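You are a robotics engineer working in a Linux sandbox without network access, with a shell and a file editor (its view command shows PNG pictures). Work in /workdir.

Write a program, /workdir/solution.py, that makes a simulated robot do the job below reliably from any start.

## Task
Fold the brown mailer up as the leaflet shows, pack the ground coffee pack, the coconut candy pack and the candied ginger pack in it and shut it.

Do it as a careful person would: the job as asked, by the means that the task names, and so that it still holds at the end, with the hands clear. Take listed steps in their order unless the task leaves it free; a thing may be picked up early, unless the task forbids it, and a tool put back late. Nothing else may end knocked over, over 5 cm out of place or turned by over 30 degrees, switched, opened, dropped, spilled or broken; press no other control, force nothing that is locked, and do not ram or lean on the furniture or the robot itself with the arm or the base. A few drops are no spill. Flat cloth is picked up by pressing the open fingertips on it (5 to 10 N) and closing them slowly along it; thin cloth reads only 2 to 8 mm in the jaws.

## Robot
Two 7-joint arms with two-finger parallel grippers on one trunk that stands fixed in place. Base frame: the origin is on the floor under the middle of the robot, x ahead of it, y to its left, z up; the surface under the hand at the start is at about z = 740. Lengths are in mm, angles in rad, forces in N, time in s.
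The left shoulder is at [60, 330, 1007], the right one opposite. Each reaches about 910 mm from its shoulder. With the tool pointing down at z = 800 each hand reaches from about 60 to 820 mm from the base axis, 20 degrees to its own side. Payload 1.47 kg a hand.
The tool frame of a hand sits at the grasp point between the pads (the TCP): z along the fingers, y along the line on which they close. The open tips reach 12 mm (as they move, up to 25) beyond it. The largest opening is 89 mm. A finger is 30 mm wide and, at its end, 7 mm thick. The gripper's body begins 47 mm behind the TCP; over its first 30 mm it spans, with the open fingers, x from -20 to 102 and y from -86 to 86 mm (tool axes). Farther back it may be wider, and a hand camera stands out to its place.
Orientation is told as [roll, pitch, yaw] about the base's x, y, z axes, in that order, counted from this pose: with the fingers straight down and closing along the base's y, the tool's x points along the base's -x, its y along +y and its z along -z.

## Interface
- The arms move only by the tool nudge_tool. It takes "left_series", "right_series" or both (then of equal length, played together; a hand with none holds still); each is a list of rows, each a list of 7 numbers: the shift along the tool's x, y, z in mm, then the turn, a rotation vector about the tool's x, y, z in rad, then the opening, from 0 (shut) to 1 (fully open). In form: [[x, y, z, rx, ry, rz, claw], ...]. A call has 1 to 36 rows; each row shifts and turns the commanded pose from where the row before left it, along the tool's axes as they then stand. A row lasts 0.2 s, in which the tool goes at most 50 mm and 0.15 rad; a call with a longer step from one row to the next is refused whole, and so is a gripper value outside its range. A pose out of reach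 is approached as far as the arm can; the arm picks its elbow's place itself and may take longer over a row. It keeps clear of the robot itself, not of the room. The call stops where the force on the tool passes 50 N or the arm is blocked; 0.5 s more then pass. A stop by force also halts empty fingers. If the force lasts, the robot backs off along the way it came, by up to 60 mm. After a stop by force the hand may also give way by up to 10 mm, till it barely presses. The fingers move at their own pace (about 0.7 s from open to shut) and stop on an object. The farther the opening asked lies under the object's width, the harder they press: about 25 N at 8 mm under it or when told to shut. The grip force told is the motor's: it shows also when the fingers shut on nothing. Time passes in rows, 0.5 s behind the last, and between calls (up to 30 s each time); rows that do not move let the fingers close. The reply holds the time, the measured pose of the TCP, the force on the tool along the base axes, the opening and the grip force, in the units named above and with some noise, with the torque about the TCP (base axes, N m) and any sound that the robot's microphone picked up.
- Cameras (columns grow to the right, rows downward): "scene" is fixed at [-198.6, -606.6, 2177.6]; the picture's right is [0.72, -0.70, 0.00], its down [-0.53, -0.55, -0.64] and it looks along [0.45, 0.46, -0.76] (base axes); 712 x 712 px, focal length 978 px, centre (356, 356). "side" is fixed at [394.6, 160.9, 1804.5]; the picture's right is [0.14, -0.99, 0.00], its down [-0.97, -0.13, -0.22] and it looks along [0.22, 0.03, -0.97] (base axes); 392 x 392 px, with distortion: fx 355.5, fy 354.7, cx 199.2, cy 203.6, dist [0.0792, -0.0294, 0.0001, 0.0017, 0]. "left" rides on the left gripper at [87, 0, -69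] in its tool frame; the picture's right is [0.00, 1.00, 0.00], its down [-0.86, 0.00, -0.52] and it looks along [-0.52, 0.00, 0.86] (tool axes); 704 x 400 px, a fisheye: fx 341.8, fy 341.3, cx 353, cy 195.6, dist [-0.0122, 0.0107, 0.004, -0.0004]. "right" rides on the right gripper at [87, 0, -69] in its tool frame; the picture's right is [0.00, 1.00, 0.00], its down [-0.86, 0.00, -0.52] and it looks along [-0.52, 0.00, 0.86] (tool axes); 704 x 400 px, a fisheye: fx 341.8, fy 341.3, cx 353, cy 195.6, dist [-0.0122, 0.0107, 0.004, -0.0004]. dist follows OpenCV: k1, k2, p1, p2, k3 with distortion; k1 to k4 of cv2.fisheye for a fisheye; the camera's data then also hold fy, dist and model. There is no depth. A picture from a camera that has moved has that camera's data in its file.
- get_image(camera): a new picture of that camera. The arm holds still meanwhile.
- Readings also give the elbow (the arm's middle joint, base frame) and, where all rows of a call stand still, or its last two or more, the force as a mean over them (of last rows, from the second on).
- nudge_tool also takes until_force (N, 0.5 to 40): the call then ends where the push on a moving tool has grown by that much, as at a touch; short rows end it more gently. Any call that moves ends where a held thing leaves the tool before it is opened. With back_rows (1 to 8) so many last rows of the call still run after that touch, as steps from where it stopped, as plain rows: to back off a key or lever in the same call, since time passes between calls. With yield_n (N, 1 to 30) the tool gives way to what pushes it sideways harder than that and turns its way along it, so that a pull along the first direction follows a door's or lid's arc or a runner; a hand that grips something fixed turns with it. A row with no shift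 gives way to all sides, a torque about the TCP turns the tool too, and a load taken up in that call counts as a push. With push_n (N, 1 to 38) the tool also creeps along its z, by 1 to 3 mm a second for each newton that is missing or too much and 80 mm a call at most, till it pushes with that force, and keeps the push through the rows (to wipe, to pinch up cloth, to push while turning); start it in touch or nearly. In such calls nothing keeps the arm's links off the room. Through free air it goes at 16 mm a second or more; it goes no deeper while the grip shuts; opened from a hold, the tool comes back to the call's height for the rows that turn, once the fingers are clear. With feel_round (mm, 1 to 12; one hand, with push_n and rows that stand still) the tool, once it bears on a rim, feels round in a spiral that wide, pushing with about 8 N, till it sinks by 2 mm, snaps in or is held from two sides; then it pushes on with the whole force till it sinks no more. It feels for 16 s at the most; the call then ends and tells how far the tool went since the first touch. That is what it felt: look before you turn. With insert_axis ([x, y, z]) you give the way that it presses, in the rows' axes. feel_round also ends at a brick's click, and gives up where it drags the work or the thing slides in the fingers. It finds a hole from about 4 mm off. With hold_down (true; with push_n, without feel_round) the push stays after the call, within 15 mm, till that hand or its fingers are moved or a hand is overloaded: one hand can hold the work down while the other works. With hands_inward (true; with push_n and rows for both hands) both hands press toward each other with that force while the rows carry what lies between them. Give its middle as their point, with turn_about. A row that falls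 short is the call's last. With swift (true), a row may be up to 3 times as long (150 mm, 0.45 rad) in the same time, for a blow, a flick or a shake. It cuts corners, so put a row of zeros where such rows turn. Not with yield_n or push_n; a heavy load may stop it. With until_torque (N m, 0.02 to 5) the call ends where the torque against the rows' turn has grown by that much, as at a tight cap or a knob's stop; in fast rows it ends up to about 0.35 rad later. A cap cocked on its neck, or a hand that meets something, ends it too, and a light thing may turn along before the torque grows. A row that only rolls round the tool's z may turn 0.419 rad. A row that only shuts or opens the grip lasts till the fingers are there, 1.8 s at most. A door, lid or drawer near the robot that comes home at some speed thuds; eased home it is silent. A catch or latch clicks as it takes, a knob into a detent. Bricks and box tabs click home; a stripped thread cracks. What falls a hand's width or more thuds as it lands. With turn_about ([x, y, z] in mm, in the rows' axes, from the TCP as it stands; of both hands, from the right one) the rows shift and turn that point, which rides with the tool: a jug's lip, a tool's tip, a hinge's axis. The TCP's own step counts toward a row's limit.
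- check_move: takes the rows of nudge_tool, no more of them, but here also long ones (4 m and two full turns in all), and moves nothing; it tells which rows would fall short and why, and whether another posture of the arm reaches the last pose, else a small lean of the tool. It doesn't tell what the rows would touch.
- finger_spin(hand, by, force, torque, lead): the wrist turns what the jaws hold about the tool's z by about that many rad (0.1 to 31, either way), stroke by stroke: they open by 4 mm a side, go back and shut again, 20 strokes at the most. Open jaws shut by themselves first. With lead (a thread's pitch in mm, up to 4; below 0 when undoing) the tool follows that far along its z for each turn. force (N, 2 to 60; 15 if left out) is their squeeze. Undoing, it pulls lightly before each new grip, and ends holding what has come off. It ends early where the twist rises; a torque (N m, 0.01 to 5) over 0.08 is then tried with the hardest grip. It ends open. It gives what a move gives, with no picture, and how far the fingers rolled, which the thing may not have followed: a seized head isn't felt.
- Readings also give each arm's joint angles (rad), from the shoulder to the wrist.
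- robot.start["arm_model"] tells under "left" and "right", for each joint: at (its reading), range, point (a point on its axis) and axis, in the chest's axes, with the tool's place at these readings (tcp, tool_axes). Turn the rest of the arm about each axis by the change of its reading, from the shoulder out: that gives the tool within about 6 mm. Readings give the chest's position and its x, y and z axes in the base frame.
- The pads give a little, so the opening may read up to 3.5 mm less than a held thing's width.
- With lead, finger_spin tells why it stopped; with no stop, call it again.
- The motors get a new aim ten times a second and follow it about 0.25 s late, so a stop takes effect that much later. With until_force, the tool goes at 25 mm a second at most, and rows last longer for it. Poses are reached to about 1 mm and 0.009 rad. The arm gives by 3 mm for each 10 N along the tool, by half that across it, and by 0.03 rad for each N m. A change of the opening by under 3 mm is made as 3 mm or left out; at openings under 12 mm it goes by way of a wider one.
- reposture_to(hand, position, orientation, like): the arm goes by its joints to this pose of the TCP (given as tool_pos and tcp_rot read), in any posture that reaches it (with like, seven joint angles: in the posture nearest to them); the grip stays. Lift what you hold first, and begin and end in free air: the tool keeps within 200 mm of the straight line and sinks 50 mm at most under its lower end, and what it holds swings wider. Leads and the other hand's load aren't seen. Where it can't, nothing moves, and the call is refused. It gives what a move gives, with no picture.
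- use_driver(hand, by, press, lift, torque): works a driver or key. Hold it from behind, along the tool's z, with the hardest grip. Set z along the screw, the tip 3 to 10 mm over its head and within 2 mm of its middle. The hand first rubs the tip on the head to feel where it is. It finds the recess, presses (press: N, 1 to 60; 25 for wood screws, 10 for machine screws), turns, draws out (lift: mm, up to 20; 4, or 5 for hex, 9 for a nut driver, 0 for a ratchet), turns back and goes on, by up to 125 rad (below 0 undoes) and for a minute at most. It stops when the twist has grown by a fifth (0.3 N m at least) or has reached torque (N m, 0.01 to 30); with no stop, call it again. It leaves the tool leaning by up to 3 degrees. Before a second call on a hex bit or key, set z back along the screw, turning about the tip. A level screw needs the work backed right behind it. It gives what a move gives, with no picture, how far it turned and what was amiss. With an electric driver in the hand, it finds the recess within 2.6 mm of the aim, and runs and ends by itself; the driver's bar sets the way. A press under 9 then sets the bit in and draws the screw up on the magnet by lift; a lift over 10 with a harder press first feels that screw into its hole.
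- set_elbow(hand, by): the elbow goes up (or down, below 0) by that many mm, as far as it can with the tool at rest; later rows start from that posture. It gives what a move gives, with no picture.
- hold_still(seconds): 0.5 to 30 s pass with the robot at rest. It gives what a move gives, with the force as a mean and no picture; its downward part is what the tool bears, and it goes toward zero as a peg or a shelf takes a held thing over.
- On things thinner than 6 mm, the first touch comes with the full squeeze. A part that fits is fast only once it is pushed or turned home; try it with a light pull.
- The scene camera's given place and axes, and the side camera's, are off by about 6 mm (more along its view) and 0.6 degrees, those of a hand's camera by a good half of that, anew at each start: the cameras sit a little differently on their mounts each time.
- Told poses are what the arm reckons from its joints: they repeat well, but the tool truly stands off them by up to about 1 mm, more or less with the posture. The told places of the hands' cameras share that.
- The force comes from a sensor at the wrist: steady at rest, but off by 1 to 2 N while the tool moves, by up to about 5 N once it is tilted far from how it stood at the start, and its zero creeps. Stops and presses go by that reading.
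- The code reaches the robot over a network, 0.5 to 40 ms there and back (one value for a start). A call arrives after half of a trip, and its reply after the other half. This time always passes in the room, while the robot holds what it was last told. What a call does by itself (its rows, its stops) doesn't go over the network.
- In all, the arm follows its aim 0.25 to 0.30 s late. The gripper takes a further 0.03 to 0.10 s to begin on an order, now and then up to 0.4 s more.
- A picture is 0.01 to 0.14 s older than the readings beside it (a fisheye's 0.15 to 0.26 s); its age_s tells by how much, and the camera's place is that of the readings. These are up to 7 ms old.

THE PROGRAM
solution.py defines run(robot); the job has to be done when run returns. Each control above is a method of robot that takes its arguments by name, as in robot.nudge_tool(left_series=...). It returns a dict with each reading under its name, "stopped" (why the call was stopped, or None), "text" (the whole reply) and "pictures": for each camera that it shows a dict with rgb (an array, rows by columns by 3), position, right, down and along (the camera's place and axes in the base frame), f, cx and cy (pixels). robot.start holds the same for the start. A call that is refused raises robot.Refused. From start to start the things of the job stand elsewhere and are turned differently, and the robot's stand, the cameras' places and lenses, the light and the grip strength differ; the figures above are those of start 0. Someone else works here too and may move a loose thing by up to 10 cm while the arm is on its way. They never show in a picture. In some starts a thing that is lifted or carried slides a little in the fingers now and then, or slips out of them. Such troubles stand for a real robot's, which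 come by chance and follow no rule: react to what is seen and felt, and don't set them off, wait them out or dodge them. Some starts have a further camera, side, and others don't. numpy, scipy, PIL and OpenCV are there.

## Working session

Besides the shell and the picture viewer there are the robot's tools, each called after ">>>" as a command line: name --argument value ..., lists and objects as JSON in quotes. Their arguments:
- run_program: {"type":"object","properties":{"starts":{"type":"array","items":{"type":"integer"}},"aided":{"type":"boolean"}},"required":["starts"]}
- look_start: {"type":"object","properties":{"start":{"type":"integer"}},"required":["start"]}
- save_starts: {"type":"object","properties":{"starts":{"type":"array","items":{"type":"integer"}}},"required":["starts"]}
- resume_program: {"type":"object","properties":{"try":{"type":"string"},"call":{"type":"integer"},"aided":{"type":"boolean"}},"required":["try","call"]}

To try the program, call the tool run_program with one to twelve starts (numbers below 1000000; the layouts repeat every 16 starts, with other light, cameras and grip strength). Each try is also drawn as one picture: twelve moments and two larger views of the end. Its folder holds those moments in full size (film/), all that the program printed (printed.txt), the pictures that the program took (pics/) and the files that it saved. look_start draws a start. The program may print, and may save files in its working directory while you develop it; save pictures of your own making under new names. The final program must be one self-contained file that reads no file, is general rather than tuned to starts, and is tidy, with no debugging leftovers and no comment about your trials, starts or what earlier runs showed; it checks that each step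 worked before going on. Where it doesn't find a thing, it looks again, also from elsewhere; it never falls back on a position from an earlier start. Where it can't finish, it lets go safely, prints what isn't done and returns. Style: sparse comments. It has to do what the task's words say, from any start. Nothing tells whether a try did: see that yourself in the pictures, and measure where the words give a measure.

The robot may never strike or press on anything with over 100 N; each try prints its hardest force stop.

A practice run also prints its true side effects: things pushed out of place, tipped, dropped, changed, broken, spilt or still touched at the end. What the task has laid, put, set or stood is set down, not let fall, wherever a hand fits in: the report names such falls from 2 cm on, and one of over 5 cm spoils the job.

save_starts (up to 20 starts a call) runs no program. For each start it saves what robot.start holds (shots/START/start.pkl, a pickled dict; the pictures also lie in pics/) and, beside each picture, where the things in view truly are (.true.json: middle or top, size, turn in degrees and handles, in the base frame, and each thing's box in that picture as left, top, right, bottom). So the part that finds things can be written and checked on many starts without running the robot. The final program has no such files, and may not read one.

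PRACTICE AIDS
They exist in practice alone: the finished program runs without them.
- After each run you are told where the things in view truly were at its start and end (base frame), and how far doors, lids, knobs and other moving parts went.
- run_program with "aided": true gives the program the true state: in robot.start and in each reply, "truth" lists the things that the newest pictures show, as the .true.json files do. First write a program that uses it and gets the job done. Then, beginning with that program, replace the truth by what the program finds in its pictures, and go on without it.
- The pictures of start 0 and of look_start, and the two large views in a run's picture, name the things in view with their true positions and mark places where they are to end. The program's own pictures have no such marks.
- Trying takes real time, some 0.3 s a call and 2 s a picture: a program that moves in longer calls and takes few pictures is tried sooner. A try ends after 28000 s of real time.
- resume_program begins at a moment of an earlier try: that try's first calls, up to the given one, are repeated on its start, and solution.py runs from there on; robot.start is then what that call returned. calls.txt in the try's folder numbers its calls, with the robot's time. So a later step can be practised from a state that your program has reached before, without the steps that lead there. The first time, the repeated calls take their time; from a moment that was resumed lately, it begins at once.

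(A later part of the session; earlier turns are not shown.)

```bash
cd /workdir; cat src/a_geo.py src/c_arms.py src/d_poses.py
```

```text
"""Folds the mailer, packs the three packs into it and shuts it. Lengths are in mm, angles in degrees."""
import itertools
import re
from contextlib import suppress

import cv2
import numpy as np
from scipy import ndimage
from scipy.spatial.transform import Rotation

X, Y, Z = np.eye(3)
DOWN = np.diag([-1.0, 1.0, -1.0])
SIDE = {'left': -1, 'right': 1}
OTHER = {'left': 'right', 'right': 'left'}
TABLE = 740.0
JAWS = 88.9
PACKS = ('coffee pack', 'coconut pack', 'ginger pack')


class Trouble(Exception):
    pass


def vec(*a):
    return np.array(a, float)


def unit(v):
    return v / np.linalg.norm(v)


def sin(angle):
    return np.sin(np.radians(angle))


def cos(angle):
    return np.cos(np.radians(angle))


def wrap(angle):
    return (angle + 180) % 360 - 180


def rot(axis, angle):
    return Rotation.from_rotvec(axis * np.radians(angle)).as_matrix()


def frame(z, x):
    z = unit(z)
    x = unit(x - z * (x @ z))
    return np.column_stack([x, np.cross(z, x), z])


def reach(gap):
    """How far the fingertips stand out beyond the TCP at this opening."""
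    return np.sqrt(55 ** 2 - (gap / 2 - 9) ** 2) - 29.95


# ---------------------------------------------------------------- shapes

class Panel:
    """A convex slab, hinged on its parent: its half-spaces, points along its rims and points on its face."""

    def __init__(self, outline, parent=None, hinge=Z, axis=X, thick=3):
        self.parent, self.hinge, self.axis = parent, hinge, axis
        corners = np.array([(*c, 0) for c in outline], float)
        normals, offsets, rim, runs = [Z, -Z], [thick, 0], [], []
        for a, b in zip(corners, np.roll(corners, -1, 0)):
            out = unit(np.cross(b - a, Z))
            normals.append(out * np.sign(out @ (a - corners.mean(0))))
            offsets.append(normals[-1] @ a)
            n = max(1, int(np.linalg.norm(b - a) / 7))
            rim += [a + (b - a) * (k + 0.5) / n + z * Z for k in range(n) for z in (0, thick)]
            runs += [unit(b - a)] * 2 * n
        self.normals, self.offsets, self.rim, self.runs = map(np.array, (normals, offsets, rim, runs))
        grid = np.mgrid[-207:208:18, -100:250:20, thick:thick + 1].reshape(3, -1).T * vec(1, 1, 1)
        self.face = grid[np.all(grid @ self.normals[2:].T < self.offsets[2:] - 1, 1)]


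def mirrored(half):
    return half + [(-u, v) for u, v in half[::-1]]


def blank():
    """The mailer's panels, in its own axes: x along the box, y towards the lid, z up from the table."""
    panels = {
        'base': Panel(mirrored([(103, -52), (103, 52)])),
        'front': Panel(mirrored([(100, -105), (100, -52)]), 'base', vec(0, -52, 1.5), -X),
        'back': Panel(mirrored([(100, 52), (100, 105)]), 'base', vec(0, 52, 1.5)),
        'lid': Panel(mirrored([(92, 105), (92, 204)]), 'back', vec(0, 105, 1.5)),
        'tuck': Panel(mirrored([(89, 204), (89, 234), (82, 246), (68, 252)]), 'lid', vec(0, 204, 1.5)),
    }
    ear = [(100, 54), (145, 54), (148, 57), (148, 88), (124, 101), (100, 103)]
    wing = [(92, 107), (104, 111), (117, 121), (128, 134), (137.5, 152), (137.5, 183), (92, 199)]
    for side, s in SIDE.items():
        for name, parent, outline in (
                ('front ear', 'front', [(u, -v) for u, v in ear]),
                ('back ear', 'back', ear),
                ('wing', 'lid', wing),
                ('outer', 'base', [(103, -53), (156, -53), (156, 53), (103, 53)]),
                ('top', side + ' outer', [(156, -50), (163, -49), (163, 49), (156, 50)]),
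                ('inner', side + ' top', [(163, -48.5), (215, -46), (215, 46), (163, 48.5)])):
            panels[f'{side} {name}'] = Panel([(s * u, v) for u, v in outline], parent,
                                             vec(s * outline[0][0], 0, 1.5), -s * Y)
    return panels


MAILER = blank()
PACK = {'body': Panel(mirrored([(22, -35), (22, 35)]), thick=22)}


class Thing:
    """Where the mailer or a pack lies and how it is folded, and hand poses told in its axes."""

    def __init__(self, name, x, y, yaw, angles=()):
        self.name, self.origin, self.yaw, self.axes = name, vec(x, y, TABLE), yaw, rot(Z, yaw)
        self.shape = PACK if name in PACKS else MAILER
        self.angles = dict.fromkeys(self.shape, 0.0) | dict(angles)

    def moved(self, x, y, yaw):
        return Thing(self.name, self.origin[0] + x, self.origin[1] + y, self.yaw + yaw, self.angles)

    def folded(self, angles):
        return Thing(self.name, *self.origin[:2], self.yaw, self.angles | angles)

    def panels(self):
        """Each panel with its turn and shift."""
        placed = {None: (None, self.axes, self.origin)}
        for name, panel in self.shape.items():
            _, R, t = placed[panel.parent]
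            turn = rot(panel.axis, self.angles[name])
            placed[name] = panel, R @ turn, t + R @ (panel.hinge - turn @ panel.hinge)
        return [placed[name] for name in self.shape]

    def rims(self):
        parts = [(panel.rim @ R.T + t, panel.runs @ R.T) for panel, R, t in self.panels()]
        return [np.vstack(part) for part in zip(*parts)]

    def faces(self):
        return np.vstack([panel.face @ R.T + t for panel, R, t in self.panels()])

    def covers(self, eye, points):
        """Which of the rays from the eye through these points meet it."""
        met = np.zeros(len(points), bool)
        for panel, R, t in self.panels():
            rate = panel.normals @ R.T @ (points - eye).T + 1e-9
            far = (panel.offsets - panel.normals @ R.T @ (eye - t))[:, None] / rate
            met |= np.where(rate < 0, far, 0).max(0) < np.where(rate > 0, far, np.inf).min(0)
        return met

    def at(self, point):
        return self.origin + self.axes @ point

    def off(self, other):
        """Roughly how far its points lie from those of the other."""
        size = 35 if self.shape is PACK else 100
        return np.linalg.norm(self.origin - other.origin) + size * abs(np.radians(wrap(self.yaw - other.yaw)))

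    def tips(self, point, R, gap=0):
        """The pose with the middle between the fingertips at this point."""
        return self.at(point - R[:, 2] * reach(gap)), self.axes @ R, gap

    def touch(self, point, normal, R):
        """The pose with the shut fingers' end against the face that has this outward normal."""
        n = R.T @ normal
        return self.tips(point + normal * (15 * abs(n[0]) + 6 * abs(n[1])), R)


# ---------------------------------------------------------------- moving

STAY = None, None, None
ELBOW_UP = 0, 0, 0, 115, 0, 69, -120
ELBOW_OUT = -85, 20, 95, 108, -20, 75, -105  # keeps the wrist off its stop when the hand leans far to its own side


def swing_and_yaw(hand, R):
    """Splits an orientation into a tilt and a yaw, counted the way that this wrist turns far."""
    axis = np.cross(-Z, R[:, 2])
    size = np.linalg.norm(axis)
    swing = axis / max(size, 1e-9) * np.arctan2(size, -R[2, 2])
    M = Rotation.from_rotvec(-swing).as_matrix() @ R @ DOWN
    return swing, (45 - SIDE[hand] * np.degrees(np.arctan2(M[1, 0], M[0, 0]))) % 360 - 45


def yawed(hand, yaw):
    return rot(Z, -SIDE[hand] * yaw) @ DOWN


def blend(hand, Ra, Rb, t):
    (sa, ya), (sb, yb) = swing_and_yaw(hand, Ra), swing_and_yaw(hand, Rb)
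    return Rotation.from_rotvec(sa + (sb - sa) * t).as_matrix() @ yawed(hand, ya + (yb - ya) * t)


def shoulder(hand):
    return vec(60, -330 * SIDE[hand], 1007)


def stretch(hand, pose):
    """Distance from the shoulder to the wrist; the arm gives out at about 640."""
    fingers = pose[1][:, 2]
    wrist = pose[0] - 247 * fingers - shoulder(hand)
    along = wrist @ fingers
    return np.hypot(np.linalg.norm(wrist - along * fingers) - 76, along)


def bearing(hand, point):
    """How far inward of straight ahead a point lies, seen from the shoulder."""
    x, y, _ = point - shoulder(hand)
    return np.degrees(np.arctan2(SIDE[hand] * y, x))


def reaches(hand, pose):
    return stretch(hand, pose) < 615 and 15 < swing_and_yaw(hand, pose[1])[1] + bearing(hand, pose[0]) < 340


def shifted(pose, by):
    return pose[0] + by, *pose[1:]


def raised(pose, by):
    return shifted(pose, by * Z)


def backed(pose, by):
    return shifted(pose, -by * pose[1][:, 2])


def swung(pose, point, axis, angle):
    turn = rot(axis, angle)
    return point + turn @ (pose[0] - point), turn @ pose[1], pose[2]


def along_with(pose, thing, goal):
    """The pose as it goes along when the thing is moved to the goal."""
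    turn = goal.axes @ thing.axes.T
    return goal.origin + turn @ (pose[0] - thing.origin), turn @ pose[1], pose[2]


class Arms:
    """Moves the hands through poses: place, axes and opening, in the base frame."""

    def __init__(self, robot):
        self.robot, self.last, self.clicks, self.holding = robot, {}, 0, set()
        self.note(robot.start)
        self.aim = {hand: (*self.pose(hand), min(self.gap(hand), JAWS)) for hand in SIDE}

    def note(self, reply):
        self.last = {**self.last, **reply}
        self.clicks += 'click' in reply.get('text', '').partition('heard:')[2].partition('\n')[0]
        return reply

    def pose(self, hand):
        return vec(*self.last[hand + '_tool_pos']), Rotation.from_euler('xyz', self.last[hand + '_tcp_rot']).as_matrix() @ DOWN

    def gap(self, hand):
        return self.last[hand + '_gripper_width']

    def grips(self, hand):
        """Whether something keeps the jaws from shutting as far as they were told."""
        return self.gap(hand) > self.aim[hand][2] + 1.2

    def force(self, hand):
        return vec(*self.last[hand + '_wrist_force'])

    def picture(self, camera):
        return self.note(self.robot.get_image(camera=camera))['pictures'][camera]

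    def _steps(self, ways, step, turn):
        """Cuts the hands' ways into equally many short steps."""
        poses = {hand: [self.aim[hand]] for hand in ways}
        for i in range(max(map(len, ways.values()))):
            legs, n = {}, 1
            for hand, way in ways.items():
                a = poses[hand][-1]
                b = [old if new is None else new for old, new in zip(a, way[min(i, len(way) - 1)])]
                turns = [blend(hand, a[1], b[1], t) for t in np.linspace(0, 1, 5)]
                angle = 4 * max(Rotation.from_matrix(p.T @ q).magnitude() for p, q in zip(turns, turns[1:]))
                n = max(n, np.linalg.norm(b[0] - a[0]) / step, angle / turn)
                legs[hand] = a, b
            n = int(np.ceil(n - 1e-6))
            for hand, (a, b) in legs.items():
                poses[hand] += [(a[0] + (b[0] - a[0]) * k / n, blend(hand, a[1], b[1], k / n), b[2]) for k in range(1, n + 1)]
        return {hand: way[1:] for hand, way in poses.items()}

    def _rows(self, hand, poses):
        return [[*map(float, a[1].T @ (b[0] - a[0])), *map(float, Rotation.from_matrix(a[1].T @ b[1]).as_rotvec()),
                 float(np.clip(b[2] / JAWS, 0, 1))] for a, b in zip([self.aim[hand]] + poses, poses)]

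    def move(self, ways, step=40, turn=0.13, wait=0, **options):
        """Runs each hand through its poses, in which None keeps a part, and then waits that many seconds.
        Returns whether the touch that was asked for ended it."""
        poses = {hand: way + way[-1:] * round(5 * wait) for hand, way in self._steps(ways, step, turn).items()}
        done, total, again = 0, max(map(len, poses.values())), 4
        while done < total:
            series = {hand + '_series': self._rows(hand, way[done:done + 36]) for hand, way in poses.items()}
            try:
                reply = self.note(self.robot.nudge_tool(**series, **options))
            except self.robot.Refused as refusal:
                raise Trouble(refusal)
            why = reply['stopped'] or next((line for line in reply['text'].split('\n') if 'out of reach' in line), None)
            if not why:
                done = min(done + 36, total)
                self.aim.update({hand: way[done - 1] for hand, way in poses.items()})
                continue
            found = re.search(r'row (\d+)', why)
            row = min(done + int(found.group(1)) - 1, total - 1) if found else done
            holders = {hand: [self.aim[hand]] for hand in self.holding - poses.keys()}
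            for hand in SIDE:
                force, gap = self.force(hand), (poses[hand][row] if hand in poses else self.aim[hand])[2]
                give = force * vec(0.15, 0.15, 0.3) * (np.linalg.norm(force) > 2)
                self.aim[hand] = shifted((*self.pose(hand), gap), -give)
            if 'as was asked' in why:
                return True
            if 'held thing' not in why or not again:
                raise Trouble(why)
            if holders:
                self.move(holders)
            done, again = max(row - 1, 0), again - 1
        for hand in poses.keys() - self.holding:
            if np.linalg.norm(self.force(hand)) < 1:
                (p, R, gap), (seen, axes) = self.aim[hand], self.pose(hand)
                self.aim[hand] = p + 0.6 * (seen - p), blend(hand, R, axes, 0.5), gap
        return False

    def go(self, hand, *poses, **how):
        return self.move({hand: list(poses)}, **how)

    def twisted(self, hand):
        """Whether the joints that turn about their links have drifted far from the elbow-up posture."""
        turn, yaw = bearing(hand, self.pose(hand)[0]), swing_and_yaw(hand, self.pose(hand)[1])[1]
        return max(abs(np.degrees(self.last[hand + '_joint angles'][::2]) - (turn, 0, 0, turn + yaw - 180))) > 55

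    def posture(self, hand, joints):
        """Takes up the posture nearest to these joint angles, at a place well clear of the work."""
        place = vec(540, -340 * SIDE[hand], 1010)
        with suppress(Trouble):
            self.go(hand, (place, yawed(hand, 60), None))
        with suppress(self.robot.Refused):
            self.note(self.robot.reposture_to(hand=hand, position=place.tolist(), like=np.radians(joints).tolist(),
                                              orientation=[0, 0, -SIDE[hand] * np.pi / 3]))
            self.aim[hand] = *self.pose(hand), self.aim[hand][2]

    def feel(self, hand, *poses):
        """Goes slowly, and no farther if it meets something."""
        if self.go(hand, *poses, step=10, until_force=7):
            raise Trouble('something is in the way')

    def jaws(self, hand, gap):
        self.go(hand, (None, None, gap), wait=0.6)

    def bear(self, hand, push, most, zero=0):
        """Sinks the hand, by that many mm at most, till it pushes straight down with this force."""
        self.holding.add(hand)
        start = self.pose(hand)[0]
        outward = unit((start - shoulder(hand)) * vec(1, 1, 0))
        for _ in range(16):
            p, force = self.aim[hand][0], self.force(hand) - zero
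            down = min(0.3 * (push - force[2]), 5, most - start[2] + self.pose(hand)[0][2])
            if abs(down) < 0.04 * push:
                break
            self.go(hand, (p - down * (Z + 0.28 * outward) + 0.1 * force * vec(1, 1, 0), None, None), step=2.5, wait=0.2)
        return self.force(hand)[2] > 0.7 * push

    def press(self, hand, pose, push):
        """Sets the fingertips down at this pose and presses straight down."""
        self.feel(hand, raised(pose, 4))
        zero = self.force(hand)
        self.go(hand, pose)
        if not self.bear(hand, push, 8, zero):
            raise Trouble('nothing bears under the fingers')

    def lift(self, hand, by=40):
        """Ends a press and raises the hand."""
        p = self.pose(hand)[0]
        self.go(hand, (p + Z, None, None), step=4)
        self.holding.discard(hand)
        self.go(hand, (p + by * Z, None, None))

    def release(self, hand, gap=30, by=60):
        """Ends a grip and draws the hand back."""
        self.go(hand, (*self.pose(hand), None), step=3)
        self.jaws(hand, gap)
        self.holding.discard(hand)
        self.go(hand, backed(self.aim[hand], by), step=20)

    def back_off(self):
        """Lets go and draws the hands up, first the one that was working."""
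        for hand in sorted(SIDE, key=self.holding.__contains__):
            with suppress(Trouble):
                self.release(hand, min(self.gap(hand) + 22, JAWS) if self.grips(hand) else None)
            self.holding.discard(hand)
            with suppress(Trouble):
                self.go(hand, raised(self.aim[hand], max(0, 980 - self.aim[hand][0][2])), step=20)


# ---------------------------------------------------------------- poses at the mailer (s: -1 on its left, 1 on its right)

def leaning(side=0, front=0, camera=-Y):
    """Tool axes with the hand leaning out to the right and to the front by these angles."""
    return frame(vec(-np.tan(np.radians(side)), np.tan(np.radians(front)), -1), camera)


def between(at, knots, *tables):
    return [np.interp(at, knots, table) for table in tables]


def home(hand):
    return vec(390, -340 * SIDE[hand], 1020), yawed(hand, 45), None


def stroke(box, shift, turn, edge):
    """The hands' ways in a drag of the blank part of the way, and where it should end. It lags them a little."""
    sites = mirrored([(103, -50), (160, 0)] + [(103, 50), (95, 105), (80, 198)] * int(box.angles['back'] < 10))
    shift, turn = shift * min(1, 100 / max(np.linalg.norm(shift), 1)), np.clip(turn, -50, 50)

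    def gone(part):
        turned = box.moved(0, 0, part * turn)
        return turned.moved(*(box.at(55 * Y) + part * shift - turned.at(55 * Y))[:2], 0)

    def way(hand, site, track):
        lean = np.interp(max(b.at(site)[0] for b in track), (450, 750), (0, 28))
        R = rot(Y, -lean) @ rot(X, 6 * SIDE[hand]) @ yawed(hand, 25)
        return [b.touch(site, Z, b.axes.T @ R) for b in track]

    for part in (1, 0.7, 0.4):
        track, options = [gone(k) for k in np.linspace(0, part / 0.85, 5)], []
        for pair in itertools.permutations(sites, 2):
            ways = {hand: way(hand, vec(*site, 3), track) for hand, site in zip(SIDE, pair)}
            left, right = (np.array([pose[0] for pose in ways[hand]]) for hand in SIDE)
            apart, near = min(left[:, 1] - right[:, 1]), min(*left[:, 0], *right[:, 0]) - edge
            if apart > 180 and near > 25 and all(reaches(hand, pose) for hand in SIDE for pose in ways[hand]):
                options.append((min(apart, 230) + min(near, 60), ways))
        if options:
            return max(options, key=lambda option: option[0])[1], gone(part)
    raise Trouble('the blank lies out of reach')


def pack_grips(pack, leans=(12,), widths=(44,)):
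    """Grips on a pack: hand, pose with the jaws open, width between them, and how awkward it is."""
    for hand, lean, width, turn in itertools.product(SIDE, leans, widths, (0, 180)):
        across = pack.moved(0, 0, turn + 90 * (width > 44))
        pose = *across.tips(max(10, 3 + 15 * abs(sin(lean))) * Z, leaning(0, lean), width)[:2], min(width + 30, JAWS)
        yaw, far = swing_and_yaw(hand, pose[1])[1], stretch(hand, pose)
        if reaches(hand, pose) and reaches(hand, backed(pose, 110)) and pack.origin[1] * SIDE[hand] < 60:
            yield hand, pose, width, abs(yaw) / 20 + abs(lean) / 3 + max(far, 560) / 5 + width / 2


def front_lean(box):
    """How far a hand may lean towards the robot's trunk."""
    return np.interp(box.origin[0], (330, 400), (22, 30))


def flank(box, point):
    """The shut fingers from the front, with their upper flank at this point."""
    R = leaning(0, front_lean(box))
    return box.tips(point - 15 * R[:, 0] * np.sign(R[2, 0]) + 9 / sin(front_lean(box)) * R[:, 2], R)


def under_front(box, angle):
    """Lifting the front wall and the base together, about the back crease."""
    return flank(box, vec(35, 52 - 157 * cos(angle) - 1.5 * sin(angle), 157 * sin(angle)))


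def round_front(box, angle):
    along, normal = vec(0, -cos(angle), sin(angle)), vec(0, -sin(angle), -cos(angle))
    hinge = vec(35, -52, 1.5) + 1.5 * normal
    if angle < 60:
        return flank(box, hinge + 53 * along)
    return box.touch(hinge + 38 * along, normal, leaning(0, np.interp(angle, (90, 120), (front_lean(box), 30))))


def round_back(box, angle):
    u, r, side = between(angle, (15, 45, 100, 112, 120, 128, 135), (125, 118, 112, 100, 60, 0, -20),
                         (118, 118, 115, 110, 90, 50, 38), (50, 50, 50, 40, 15, 0, 0))
    R = leaning(side, camera=Y)
    along, normal = vec(0, cos(angle), sin(angle)), vec(0, sin(angle), -cos(angle))
    past_wing = max(0, R[:, 2] @ normal) * (140 - u) / sin(50)
    return box.touch(vec(u, 52, 1.5) + r * along + (1.5 + past_wing) * normal, normal, R)


def round_back_ear(box, s, angle):
    side, front, z, r, v = between(angle, (0, 50, 90, 130), (50, 48, 25, 5), (0, 12, 20, 18), (14, 16, 20, 22),
                                   (40, 37, 33, 33), (52, 52, 52, 57))
    along, normal = vec(s * cos(angle), -sin(angle), 0), vec(s * sin(angle), cos(angle), 0)
    return box.touch(vec(s * 100, v, z) + r * along + 1.5 * normal, normal, leaning(s * side, front))


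def round_front_ear(box, s, angle):
    along, normal = vec(s * cos(angle), sin(angle), 0), vec(s * sin(angle), -cos(angle), 0)
    return box.touch(vec(s * 100, -52, 14) + 33 * along + 1.5 * normal, normal, leaning())


def round_wing(box, s, angle):
    side, front = between(angle, (0, 50, 90, 130, 160), (35, 35, 20, 5, 0), (0, 10, 18, 22, 25))
    along, normal = vec(s * cos(angle), -sin(angle), 0), vec(s * sin(angle), cos(angle), 0)
    return box.touch(vec(s * 92, 52, 112) + 38 * along + 1.5 * normal, normal, leaning(s * side, front))


def inner_finger(box, s, corner, v, R, gap):
    """The pose with the inner finger's outer corner at this (distance from the middle, height)."""
    inward = R[:, 1] * np.sign(-s * R[0, 1])
    return box.tips(vec(s * corner[0], v, corner[1]) - (gap / 2 + 6) * inward, R, gap)


def raising_side(box, s, angle):
    side, front, v = between(angle, (20, 45, 60, 90), (30, 30, 32, 22), (0, 0, 5, 12), (-35, -25, -15, -3))
    along, normal = vec(cos(angle), sin(angle)), vec(sin(angle), -cos(angle))
    corner = vec(103, 1.5) + 1.5 * normal
    if angle < 60:
        corner += 112 * along + 22 * vec(-sin(side), -cos(side)) + 6 * vec(cos(side), -sin(side))
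    else:
        corner += np.interp(angle, (60, 90), (90, 97)) * along + np.interp(angle, (60, 80), (6, 0)) * normal
    return inner_finger(box, s, corner, v, leaning(s * side, front), 0)


def on_inner_wall(angle, r):
    """A point on the inner wall and its normal, seen from the front, with it tipped this far over the outer one."""
    top = min(0.9 * angle, 88)
    along, normal = vec(-sin(angle), cos(angle)), vec(cos(angle), sin(angle))
    return vec(103 - 7 * sin(top), 54.5 + 7 * cos(top)) + r * along + 1.5 * normal, normal


def tipping_side(box, s, angle, r):
    (u, z), (nu, nz) = on_inner_wall(angle, r)
    return box.touch(vec(s * u, -3, z), vec(s * nu, 0, nz), leaning(s * np.interp(angle, (0, 60), (26, 0)), 12))


def rolling_side(box, s, angle, gap):
    corner = on_inner_wall(angle, 36)[0] + vec(-6, 2)
    return inner_finger(box, s, corner, -3, leaning(s * np.interp(angle, (95, 115), (-6, 0)), 12), gap)


def pinching_side(box, s, gap, z, outer_pad=104.5):
    return box.tips(vec(s * (outer_pad - gap / 2), -3, z), leaning(0, 12), gap)


def wringing_side(box, s, lean, z):
    """The jaws lean inward on the double wall: the inner tip at its foot, the outer pad at its top."""
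    gap = 10 * cos(lean) + (55 - z) * sin(lean)
    return *box.tips(vec(s * (94.5 + gap / 2), -3, z), leaning(-s * lean, 12), gap)[:2], 0


def lid_point(lid, tuck, along_lid, along_tuck=0, out=0):
    """A point of the lid, or of the tuck flap, that far outside its middle plane."""
    last = lid + tuck if along_tuck else lid
    return (vec(0, 52, 54.5) + along_lid * vec(0, -sin(lid), cos(lid)) + along_tuck * vec(0, -sin(last), cos(last))
            + out * vec(0, cos(last), sin(last)))


def on_tuck(box, lid, tuck, gap, r=26):
    return *box.tips(lid_point(lid, tuck, 99, r), rot(X, lid + tuck) @ leaning(45, camera=-X), 3)[:2], gap


def behind_lid(box, lid):
    """The open jaws upright, with the rear fingertip on the lid's outside."""
    return box.tips(20 * X + lid_point(lid, 0, 82, 0, 1.5) - 37.5 * Y, leaning(camera=X), 75)


def astride(box, lid, tuck, along_lid):
    """The jaws astride the edge between lid and tuck flap, one fingertip on each."""
    rear, front = lid_point(lid, tuck, along_lid, 0, 1.5), lid_point(lid, tuck, 99, 33, 1.5)
    return box.tips(20 * X + (rear + front) / 2, frame(np.cross(rear - front, X), X), np.linalg.norm(rear - front))


def pushing_lid(box, z, lean, gap=49):
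    """The rear fingertip at this height on the lid, the front one clear of the front wall."""
    R = rot(X, lean) @ leaning(camera=X)
    return box.tips(vec(20, gap - 60, z) + gap / 2 * R[:, 1], R, gap)
```

```bash
cd /workdir; cat src/b_see.py src/z_dev.py; cat dev/mock.py
```

```text
# ---------------------------------------------------------------- seeing

def ramp(values, low, high):
    return np.clip((values - low) / (high - low), 0, 1)


def tones(rgb):
    """Log of red over green, of blue over green, and of green."""
    r, g, b = np.log(cv2.GaussianBlur(rgb.astype(np.float32), (0, 0), 0.7) + 4).transpose(2, 0, 1)
    return np.dstack([r - g, b - g, g])


def table_tone(rgb):
    """The middling tone among the bright greenish pixels."""
    found = tones(rgb).reshape(-1, 3)
    return np.median(found[(found[:, 0] < 0.03) & (found[:, 2] > np.percentile(found[:, 2], 60))], 0)


def hulls(mask):
    """The mask with its patches made convex, which takes in a pale label."""
    out = np.zeros(mask.shape, np.float32)
    for patch in cv2.findContours(mask.astype(np.uint8), cv2.RETR_EXTERNAL, cv2.CHAIN_APPROX_SIMPLE)[0]:
        if cv2.contourArea(patch) > 20:
            cv2.fillConvexPoly(out, cv2.convexHull(patch), 1)
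    return cv2.GaussianBlur(out, (0, 0), 0.7)


class View:
    """A hand camera's picture, sorted by its colours as they differ from the table's."""

    def __init__(self, hand, picture, table, mount):
        self.hand, self.picture = hand, picture
        self.seat(mount)
        red, blue, light = (tones(picture['rgb']) - table).transpose(2, 0, 1)
        brown, pink = (0.79 * red - 0.61 * blue) / 0.356, (0.61 * red + 0.79 * blue) / 0.2
        card = ramp(brown, 0, 1) * ramp(pink, 1, 0) * (light > -1.7)
        vivid = (pink < -0.9) & (blue < -0.12) & (light > -1.7)
        printed = hulls(vivid)
        self.table = ramp(np.hypot(brown, 1.2 * pink), 1, 0) * (light > -1.1) * (1 - printed)
        self.ground = self.table + ramp(pink, 0, 1) * (brown > 0.8) * (light > -0.8)
        self.solid = np.maximum(card, printed)
        self.colour = {
            'mailer': card,
            'coffee pack': hulls((card > 0.5) & (brown > 1.25) & (brown < 2.25) & (light < -0.55)),
            'coconut pack': hulls(vivid & (brown < 1.2)),
            'ginger pack': hulls((brown > 2) & (light > -0.75)),
        }

    def seat(self, mount):
        """Corrects the camera's told place by a shift and a turn in its own axes."""
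        told = np.column_stack([self.picture[k] for k in ('right', 'down', 'along')])
        self.eye = self.picture['position'] + told @ mount[:3]
        self.axes = told @ Rotation.from_rotvec(np.radians(mount[3:])).as_matrix()

    def pixels(self, points):
        c = self.picture
        x, y, z = np.moveaxis((points - self.eye) @ self.axes, -1, 0)
        r = np.hypot(x, y) + 1e-9
        angle = np.minimum(np.arctan2(r, z), 1.5)
        scale = angle * (1 + sum(k * angle ** (2 * i + 2) for i, k in enumerate(c['dist']))) / r
        return c['cy'] + c['fy'] * y * scale, c['cx'] + c['f'] * x * scale

    def read(self, layer, points):
        return ndimage.map_coordinates(layer, self.pixels(points), order=1)

    def border(self, points, out, span):
        """At what multiple of `out` from each point a thing gives way to the ground; nan where none does."""
        steps = np.linspace(-span, span, 21)
        band = max(2, span / 6) * vec(0.5, 1, 1.5)
        at = points[:, None, None] + out[:, None, None] * (steps[:, None] + np.r_[-band, band])[..., None]
        score = self.read(self.solid, at[:, :, :3]).mean(2) * self.read(self.ground, at[:, :, 3:]).mean(2)
        best = (score - 0.15 * abs(steps) / span).argmax(1)
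        peak = score[np.arange(len(best)), best]
        weight = np.maximum(score - 0.6 * peak[:, None], 0) * (abs(steps - steps[best, None]) < 2 * band[1]) + 1e-9
        return np.where((peak > 0.4) & (best % 20 > 0), weight @ steps / weight.sum(1), np.nan)

    def outline(self, thing, span):
        """The rim points found on a thing's outline, the planes through the eye in which they were seen, and how
        many ought to have been found."""
        points, runs = thing.rims()
        out = np.cross(points - self.eye, runs)
        out /= np.linalg.norm(out, axis=1)[:, None]
        side = thing.covers(self.eye, points - 0.5 * out) * 1 - thing.covers(self.eye, points + 0.5 * out)
        out *= side[:, None] * np.linalg.norm(points - self.eye, axis=1)[:, None] / self.picture['f']
        index = np.flatnonzero(~thing.covers(self.eye, points + 5 * out) & (side != 0))
        points, runs, out, side = points[index], runs[index], out[index], side[index, None]
        found = self.border(points, out, span)
        seen = np.isfinite(found)
        shown = np.minimum(*(self.read(self.solid + self.ground, points + by * out) for by in (-3, 3))) > 0.6
        planes = (np.cross(points + found[:, None] * out - self.eye, runs) * side)[seen]
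        return index[seen], planes / np.linalg.norm(planes, axis=1)[:, None] @ self.axes, np.sum(shown | seen)


def fit(thing, views, loose=(), mounts=()):
    """Moves a thing, bends its loose panels (name: how far it may be off) and reseats the cameras whose mounts are
    given, till its outline lies on that in the pictures. Also returns the share of the outline that agrees."""
    loose = dict(loose)
    doubt = vec(40, 40, 20, *loose.values(), *[3, 3, 3, 0.4, 0.4, 0.4] * len(mounts))

    def state(x):
        for hand, mount in zip(mounts, x[3 + len(loose):].reshape(-1, 6)):
            mounts[hand] = mount
        for view in views if mounts else ():
            view.seat(mounts[view.hand])
        return thing.moved(*x[:3]).folded({name: thing.angles[name] + by for name, by in zip(loose, x[3:])})

    def misses(x):
        points = state(x).rims()[0]
        rays = [(points[index] - view.eye) @ view.axes for view, (index, _, _) in zip(views, seen)]
        return np.concatenate([view.picture['f'] * np.sum(ray * planes, 1) / np.linalg.norm(ray, axis=1)
                               for view, ray, (_, planes, _) in zip(views, rays, seen)])

    x = np.zeros(len(doubt))
    for span in (16, 10, 6, 4, 4):
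        seen = [view.outline(state(x), span) for view in views]
        miss = misses(x)
        slope = np.column_stack([(misses(x + 0.05 * d) - miss) / 0.05 for d in np.eye(len(x))])
        step = np.zeros(len(x))
        for scale in span * vec(0.6, 0.4, 0.3, 0.3, 0.3):
            weighted = slope.T * 0.5 / (1 + ((miss + slope @ step) / scale) ** 2) ** 2
            step = np.linalg.solve(weighted @ slope + np.diag(doubt ** -2), -weighted @ miss - x / doubt ** 2)
        x += step
    least = 16 if thing.shape is PACK else 50
    return state(x), np.sum(abs(misses(x)) < 2) / max(sum(s[2] for s in seen), least)


def search(thing, views, x, y, turn):
    """The place, within these spans, where a thing lies best on its colour in the pictures."""
    step = 10 if thing.shape is PACK else 16
    points = thing.faces() - thing.origin
    shifts = np.mgrid[-x:x + 1:step, -y:y + 1:step, :1].reshape(3, -1).T
    layers = [view.colour[thing.name] - 0.7 * view.ground for view in views]
    best = []
    for yaw in np.arange(-turn, turn + 1, 160 / step):
        at = thing.origin + shifts[:, None] + points @ rot(Z, yaw).T
        score = sum(view.read(layer, at).sum(1) for view, layer in zip(views, layers))
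        best.append((score.max(), *shifts[score.argmax(), :2], yaw))
    return thing.moved(*max(best)[1:])


def coloured(thing, views):
    """The share of a thing's face that shows its colour, in the picture that shows most."""
    return max(view.read(view.colour[thing.name], thing.faces()).mean() for view in views)


def locate(thing, views, loose=(), x=120, y=120, turn=40):
    """A thing where it was expected or, failing that, within these spans; None if it isn't seen."""
    fits = [fit(thing, views, loose)]
    locate.share = fits[0][1]
    if fits[0][1] > (0.45 if thing.shape is PACK else 0.7) and fits[0][0].off(thing) < 20:
        return fits[0][0]
    near = search(thing, views, x, y, turn)
    fits += [fit(near.moved(0, 0, by), views, loose) for by in range(0, 180, 30 if thing.shape is PACK else 180)]
    found, share = max(fits, key=lambda f: f[1] * (coloured(f[0], views) > 0.5))
    locate.share = share
    return found if share > 0.25 and coloured(found, views) > 0.5 else None


def bend(thing, name, views):
    """The angle, from a panel's own down to flat, at which the mailer covers most card and least ground."""
    angles = np.linspace(thing.angles[name], 0, 16)
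    rays = thing.at(55 * Y) + np.mgrid[-300:301:5, -350:351:5, :1].reshape(3, -1).T
    scores = 0.7 * angles
    for view in views:
        shown = view.read(view.colour['mailer'] - view.ground, rays)
        scores += [shown @ thing.folded({name: angle}).covers(view.eye, rays) for angle in angles]
    return angles[scores.argmax()]


def table_edge(views):
    """The x at which the table begins, from cameras that are over it."""
    grid = np.moveaxis(np.mgrid[150:750:2, -500:501:20, TABLE:TABLE + 1], 0, -1)
    votes = sum(view.read(2 * view.table + view.solid - 1, grid).sum((1, 2)) for view in views)
    return 151 + 2 * np.argmin(np.cumsum(votes))


# ================================================================ development aids
import pickle, sys, traceback, time
np.set_printoptions(precision=1, suppress=True, linewidth=200)
NAMES = {'coffee pack': 'ground coffee pack', 'coconut pack': 'coconut candy pack', 'ginger pack': 'candied ginger pack', 'mailer': 'brown mailer'}
TRUTH, CALLS, JOB, LOOKS = {}, [-1], [], [0]
_note, _move, _locate = Arms.note, Arms.move, locate


def short(n):
    return n.replace('brown mailer ', '').replace(' wall', '').replace('lid wing', 'wing').replace(' flap', '')


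def log(*a):
    with open('log.txt', 'a') as f: print(f'[{CALLS[0]}]', *a, file=f)


def noted(self, reply):
    CALLS[0] += 1
    tr = reply.get('truth') or []
    if isinstance(tr, dict): tr = tr['things']
    for t in tr: TRUTH[short(t['name'])] = t | {'call': CALLS[0]}
    if 'text' in reply and CALLS[0] > 0:
        ex = [l for l in reply['text'].split('\n') if not l.startswith(('t:', 'left_', 'right_', 'chest', 'stopped')) and 'allow a turn' not in l and 'picture' not in l and 'stops so far' not in l and l.strip() not in ('', 'taken')]
        if ex: log('  note:', [e[:150] for e in ex])
        if reply.get('stopped'): log('  stop:', reply['stopped'][:90])
    return _note(self, reply)


class Recorder:
    def __init__(self, robot):
        self._robot = robot

    def __getattr__(self, name):
        f = getattr(self._robot, name)
        if name not in ('nudge_tool', 'reposture_to', 'set_elbow'): return f

        def call(**k):
            try:
                r = f(**k)
            except self._robot.Refused as e:
                log('REFUSED', name, str(e)[:200])
                raise
            if name == 'reposture_to': log('  reposture', k['hand'], np.degrees(r[k['hand'] + '_joint angles']).round(), 't', r['t'])
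            who = [f'{x.name}:{x.lineno}' for x in traceback.extract_stack() if x.name not in ('moved', 'go', 'move', 'call', 'managed', 'watched', 'manage', 'run')][-2:]
            with open('moves.pkl', 'ab') as out: pickle.dump((CALLS[0] + 1, name, k, {n: v for n, v in r.items() if n.startswith(('left_', 'right_', 'stopped', 'text')) or n == 't'}, who, JOB[1:]), out)
            return r
        return call


def true_thing(name, since=4):
    t = TRUTH.get(NAMES[name])
    if not t: return None
    thing = Thing(name, *t['centre'][:2], t['yaw'])
    if name == 'mailer':
        thing = thing.folded({n: TRUTH[n]['now'] for n in MAILER if n in TRUTH and 'now' in TRUTH[n]})
        pts = [(vec(0, 0), t['centre'][:2])] + [(vec(*p), TRUTH[n]['pivot'][:2]) for n, p in (('front', (0, -51.5)), ('back', (0, 51.5)), ('left outer', (-103, 0)), ('right outer', (103, 0)))
               if n in TRUTH and TRUTH[n]['call'] >= t['call'] - 3]
        if len(pts) > 2 and t['tilt'] < 2:
            A = [r for p, _ in pts for r in ([1, 0, *(rot(Z, t['yaw'] + 90)[:1, :2] @ p)], [0, 1, *(rot(Z, t['yaw'] + 90)[1:2, :2] @ p)])] + [[0, 0, 57.3]]
            b = [c for p, q in pts for c in vec(*q) - thing.at(vec(*p, 0))[:2]] + [0]
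            d = np.linalg.lstsq(np.array(A), np.array(b), rcond=None)[0]
            thing = thing.moved(d[0], d[1], np.degrees(d[2]))
    return thing


def angles_text(angles, names=None):
    return ' '.join(f"{''.join(w[0] for w in n.split())}={v:.0f}" for n, v in angles.items() if abs(v) > 2.5 and (names is None or n in names))


def spied(thing, views, loose=(), *a, **k):
    t0 = time.time()
    found = _locate(thing, views, loose, *a, **k)
    share, true = locate.share, true_thing(thing.name)
    LOOKS[0] += 1
    pack = lambda t: t and (t.name, *t.origin[:2], t.yaw, t.angles)
    if SAVE:
        small = [(v.hand, {**v.picture, 'rgb': cv2.imencode('.png', v.picture['rgb'])[1]}) for v in views]
        pickle.dump(dict(views=small, tones=JOB[0].tones, mounts=dict(JOB[0].mounts), prior=pack(thing), loose=dict(loose), true=pack(true), args=(a, k), step=JOB[1]), open(f'look{LOOKS[0]:03d}.pkl', 'wb'))
    text = f'look{LOOKS[0]} {thing.name} x{len(views)} share {share:.2f} '
    if found:
        text += f'{found.origin[:2]} {found.yaw:.1f} {angles_text(found.angles)}'
    if true:
        fresh = [n for n in MAILER if n in TRUTH and TRUTH[n]['call'] > CALLS[0] - 4]
        turn = found and wrap(2 * (found.yaw - true.yaw)) / 2
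        text += (f' ERR {found.origin[:2] - true.origin[:2]} {turn:.1f}' if found else ' NONE') + f" TRUE {angles_text(true.angles, fresh)} tilt {TRUTH[NAMES[thing.name]]['tilt']}"
        if USE_TRUTH == 'all' or USE_TRUTH and (not found or found.moved(0, 0, true.yaw - found.yaw + turn).off(true) > (USE_TRUTH if thing.name == 'mailer' else 15)):
            text += ' USED TRUTH'
            found = true.folded({n: thing.angles[n] for n in true.angles if n not in fresh})
    log(text)
    return found


def moved(self, ways, step=40, turn=0.13, wait=0, **options):
    out = _move(self, ways, step, turn, wait, **options)
    who = [f for f in traceback.extract_stack() if f.name not in ('moved', 'go', 'feel')][-1]
    if JOB and step <= 15 and who.name not in ('bear', 'lift', 'release') and CHATTY:
        box = JOB[0].box
        text = ' '.join(f"{h[0]}:{box.axes.T @ (self.pose(h)[0] + self.pose(h)[1][:, 2] * reach(self.gap(h)) - box.origin)} F{box.axes.T @ self.force(h)} w{self.gap(h)}" for h in SIDE if h in ways or h in self.holding)
        if CHATTY > 1 and TRUTH and 'until_force' not in options:
            for c in ('scene', *ways): self.picture(c)
            m = TRUTH['brown mailer']
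            text += f" | {m['centre']} {m['yaw']} {m['tilt']} " + angles_text(true_thing('mailer').angles, [n for n in MAILER if n in TRUTH and TRUTH[n]['call'] > CALLS[0] - 2])
        log(f"{who.name}:{who.lineno} t={self.last['t']:.0f}", text)
    return out


Arms.note, Arms.move, locate = noted, moved, spied


def remember(job, name):
    pack = lambda t: t and (t.name, *t.origin[:2], t.yaw, t.angles)
    state = dict(tones=job.tones, mounts=job.mounts, box=pack(job.box), edge=job.edge, packs={n: pack(p) for n, p in job.packs.items()}, step=name, aim=job.arms.aim, calls=CALLS[0])
    pickle.dump(state, open(f'state{CALLS[0]:04d}.pkl', 'wb'))


_manage, _steps, _calibrate, _coloured = Job.manage, Job.steps, Job.calibrate, coloured


_bend = bend


def bend(thing, name, views):
    out = _bend(thing, name, views)
    t = TRUTH.get(name, {})
    log(f"  bend {name} {out:.0f} want {thing.angles[name]:.0f} true {t.get('now')} age {CALLS[0] - t.get('call', 0)}")
    return out


def snapshot(job):
    for c in ('scene', 'left', 'right'): job.arms.picture(c)
    if TRUTH:
        box = true_thing('mailer')
        log('  truth', box.origin[:2], f'{box.yaw:.1f}', angles_text(box.angles), [(n[:3], *np.int32(box.axes.T @ (vec(*TRUTH[NAMES[n]]['centre']) - box.origin)).tolist(), round(wrap(2 * (TRUTH[NAMES[n]]['yaw'] - box.yaw)) / 2)) for n in PACKS if NAMES[n] in TRUTH])


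def managed(job, name, step, *details):
    JOB[:] = job, name
    remember(job, name)
    log(f"===== {name} t={job.arms.last['t']:.0f} edge {job.edge} clicks {job.arms.clicks}")
    if name == UNTIL: return False

    def watched(*details):
        try:
            step(*details)
        except Trouble as trouble:
            log('TROUBLE', trouble, [f'{f.name}:{f.lineno}' for f in traceback.extract_tb(sys.exc_info()[2])][1:5])
            snapshot(job)
            if not RETRY: raise SystemExit
            raise
        if step.__name__ == 'calibrate': log('mounts', job.mounts)
        if step.__name__ == 'pack': log('colour', [round(coloured(job.packs[details[0]], [v]), 2) for v in job.seen])
        if TRUTH and step.__name__ in ('pack', 'shut', 'roll_side', 'crease_tuck'): snapshot(job)

    return _manage(job, name, watched, *details)


def resumed(job):
    steps = _steps(job)
    if not RESUME: return steps
    state = pickle.load(open(RESUME, 'rb'))
    job.tones, job.mounts, job.edge = state['tones'], state['mounts'], state['edge']
    job.box, job.packs = Thing(*state['box']), {n: Thing(*p) for n, p in state['packs'].items()}
    CALLS[0] += state['calls']
    return steps[[s[0] for s in steps].index(state['step']):]


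Job.manage, Job.steps, _run = managed, resumed, run


def run(robot):
    try:
        _run(Recorder(robot))
    except SystemExit:
        pass
"""Offline run of the folding steps on an IK model: python3 dev/mock.py EDGE... ; env STEP=regex V=1"""
import sys,os,re; sys.path.insert(0,'/workdir/dev')
import ik
from ik import np,Ro
G={}
exec(''.join(open(f'/workdir/src/{f}.py').read() for f in ('a_geo','b_see','c_arms','d_poses','e_job')),G)
globals().update({k:v for k,v in G.items() if not k.startswith('__')})
import traceback
class Robot:
    class Refused(Exception): pass
    def __init__(s):
        s.arm={h:ik.Arm(h) for h in SIDE}; s.q={h:s.arm[h].at.copy() for h in SIDE}
        s.cmd={h:s.arm[h].fk(s.q[h])[:2] for h in SIDE}; s.gap={h:88.9 for h in SIDE}
        s.log=[]; s.start=s.reply(); s.start['arm_model']=ik.M
    def reply(s):
        r={'stopped':None,'text':'heard: click'}
        for h in SIDE:
            p,R=s.cmd[h]
            r|={h+'_tool_pos':list(p),h+'_tcp_rot':list(Ro.from_matrix(R@DOWN).as_euler('xyz')),h+'_gripper_width':s.gap[h]+2,h+'_wrist_force':[0,0,0],h+'_joint angles':list(s.q[h])}
        return r
    def who(s):
        return [f'{x.name}' for x in traceback.extract_stack() if x.name not in ('go','move','nudge_tool','who','feel','reposture_to')][-1]
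    def nudge_tool(s,**k):
        w=s.who()
        for h in SIDE:
            a=s.arm[h]
            for r in k.get(h+'_series',[]):
                r=np.array(r); p,R=s.cmd[h]; s.gap[h]=r[6]*88.9
                if np.abs(r[:6]).max()<1e-6: continue
                q0=s.q[h]
                for t in (0.5,1):
                    s.cmd[h]=p+R@r[:3]*t,R@Ro.from_rotvec(r[3:6]*t).as_matrix(); s.q[h]=ik.track(a,s.q[h],*s.cmd[h],8)
                e=a.err(s.q[h],*s.cmd[h])[0]
                s.log.append((h,w,s.q[h].copy(),np.linalg.norm(e[:3])*1000+100*np.linalg.norm(e[3:]),np.abs(s.q[h]-q0).max(),s.cmd[h][0],a.fk(s.q[h])[3][3]))
        return s.reply()
    def reposture_to(s,hand,position,orientation,like):
        a=s.arm[hand]; p,R=np.array(position),Ro.from_euler('xyz',orientation).as_matrix()@DOWN
        q=ik.track(a,np.clip(like,a.lim[:,0],a.lim[:,1]),p,R,40); q0=s.q[hand]
        path=np.array([a.fk(q0+(q-q0)*t)[0] for t in np.linspace(0,1,11)])
        s.swing.append((hand,int(np.linalg.norm(path-np.linspace(path[0],path[-1],11),axis=1).max()),int(path[:,2].min())))
        s.q[hand]=q; s.cmd[hand]=p,R
        return s.reply()
    def get_image(s,camera): return s.reply()|{'pictures':{camera:{'rgb':None}}}
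G['table_tone']=lambda rgb:0
G['View']=lambda *a:None
G['locate']=lambda thing,*a,**k:thing
G['fit']=lambda thing,*a,**k:(thing,1)
G['bend']=lambda thing,name,views:thing.angles[name]
G['coloured']=lambda *a:1
Arms.bear=lambda s,hand,*a:(s.holding.add(hand),True)[1]
Arms.grips=lambda s,h:True
def shelf(a,q,edge):
    _,_,J,P=a.fk(q); ax=J[3:,3]; ax=ax*np.sign(np.cross(P[3]-P[1],P[4]-P[3])@ax)*SIGN
    pts=np.array([P[3]+t*ax for t in (-20,40,100)]+[P[2]]); best=1e9
    for lo,hi in (((-900,630,1070),(edge-352,900,1105)),((-900,645,1105),(edge-365,900,1170))):
        best=min(best,np.linalg.norm(pts-np.clip(pts,lo,hi),axis=1).min())
    return best-55
SIGN=1
_a=ik.Arm('left'); _q=np.radians([-91,50,99,130,-35,60,-133])
if shelf(_a,_q,430)>20: SIGN=-1
def job_at(edge,y=0):
    r=Robot(); r.swing=[]; j=Job(r); j.edge=edge
    front=max(edge-45,209); j.box=Thing('mailer',front+105,y,-90)
    j.slide_to_edge.__func__
    j.packs={n:Thing(n,edge+x,yy,-90) for n,x,yy in zip(PACKS,(70,70,170),(430,-430,-430))}
    return r,j
def report(edge,y=0):
    r,j=job_at(edge,y); print('#### edge',edge,'y',y)
    j.look()
    for name,step,*d in j.steps()[5:]:
        r.log.clear(); r.swing.clear()
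        try: step(*d)
        except Trouble as t: print('  TROUBLE',name,t); j.arms.holding.clear()
        if not re.search(os.environ.get('STEP','.'),name): continue
        for h in SIDE:
            L=[l for l in r.log if l[0]==h]
            if not L: continue
            Q=np.array([l[2] for l in L]); lim=r.arm[h].lim
            m=np.degrees(np.minimum(Q-lim[:,0],lim[:,1]-Q).min(0)); err=max(L,key=lambda l:l[3]); fast=max(L,key=lambda l:l[4])
            sw=[x[1:] for x in r.swing if x[0]==h and x[1]>140]
            flags=[f'J{i+1}:{v:.0f}' for i,v in enumerate(m) if v<12]+([f'ERR {err[3]:.0f} in {err[1]}'] if err[3]>2 else [])+([f'fast {np.degrees(fast[4]):.0f} in {fast[1]}'] if fast[4]>0.7 else [])+([f'swing {sw}'] if sw else [])
            if h=='left':
                c=min((shelf(r.arm[h],l[2],edge),l[1],tuple(l[6].round())) for l in L)
                if c[0]<60: flags.append(f'SHELF {c[0]:.0f} {c[1]} {np.int32(c[2])}')
            if flags: print(f'  {name[:22]:22s} {h[0]}',' '.join(flags))
            if os.environ.get('V')==h:
                for i,l in enumerate(L):
                    if i%int(os.environ.get('N',6))==0: print('     ',l[1],np.degrees(l[2]).round().astype(int),l[5].round().astype(int),l[6].round().astype(int),round(l[3]))
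if __name__=='__main__':
    for e in sys.argv[1:]: report(*map(float,e.split(',')))
```

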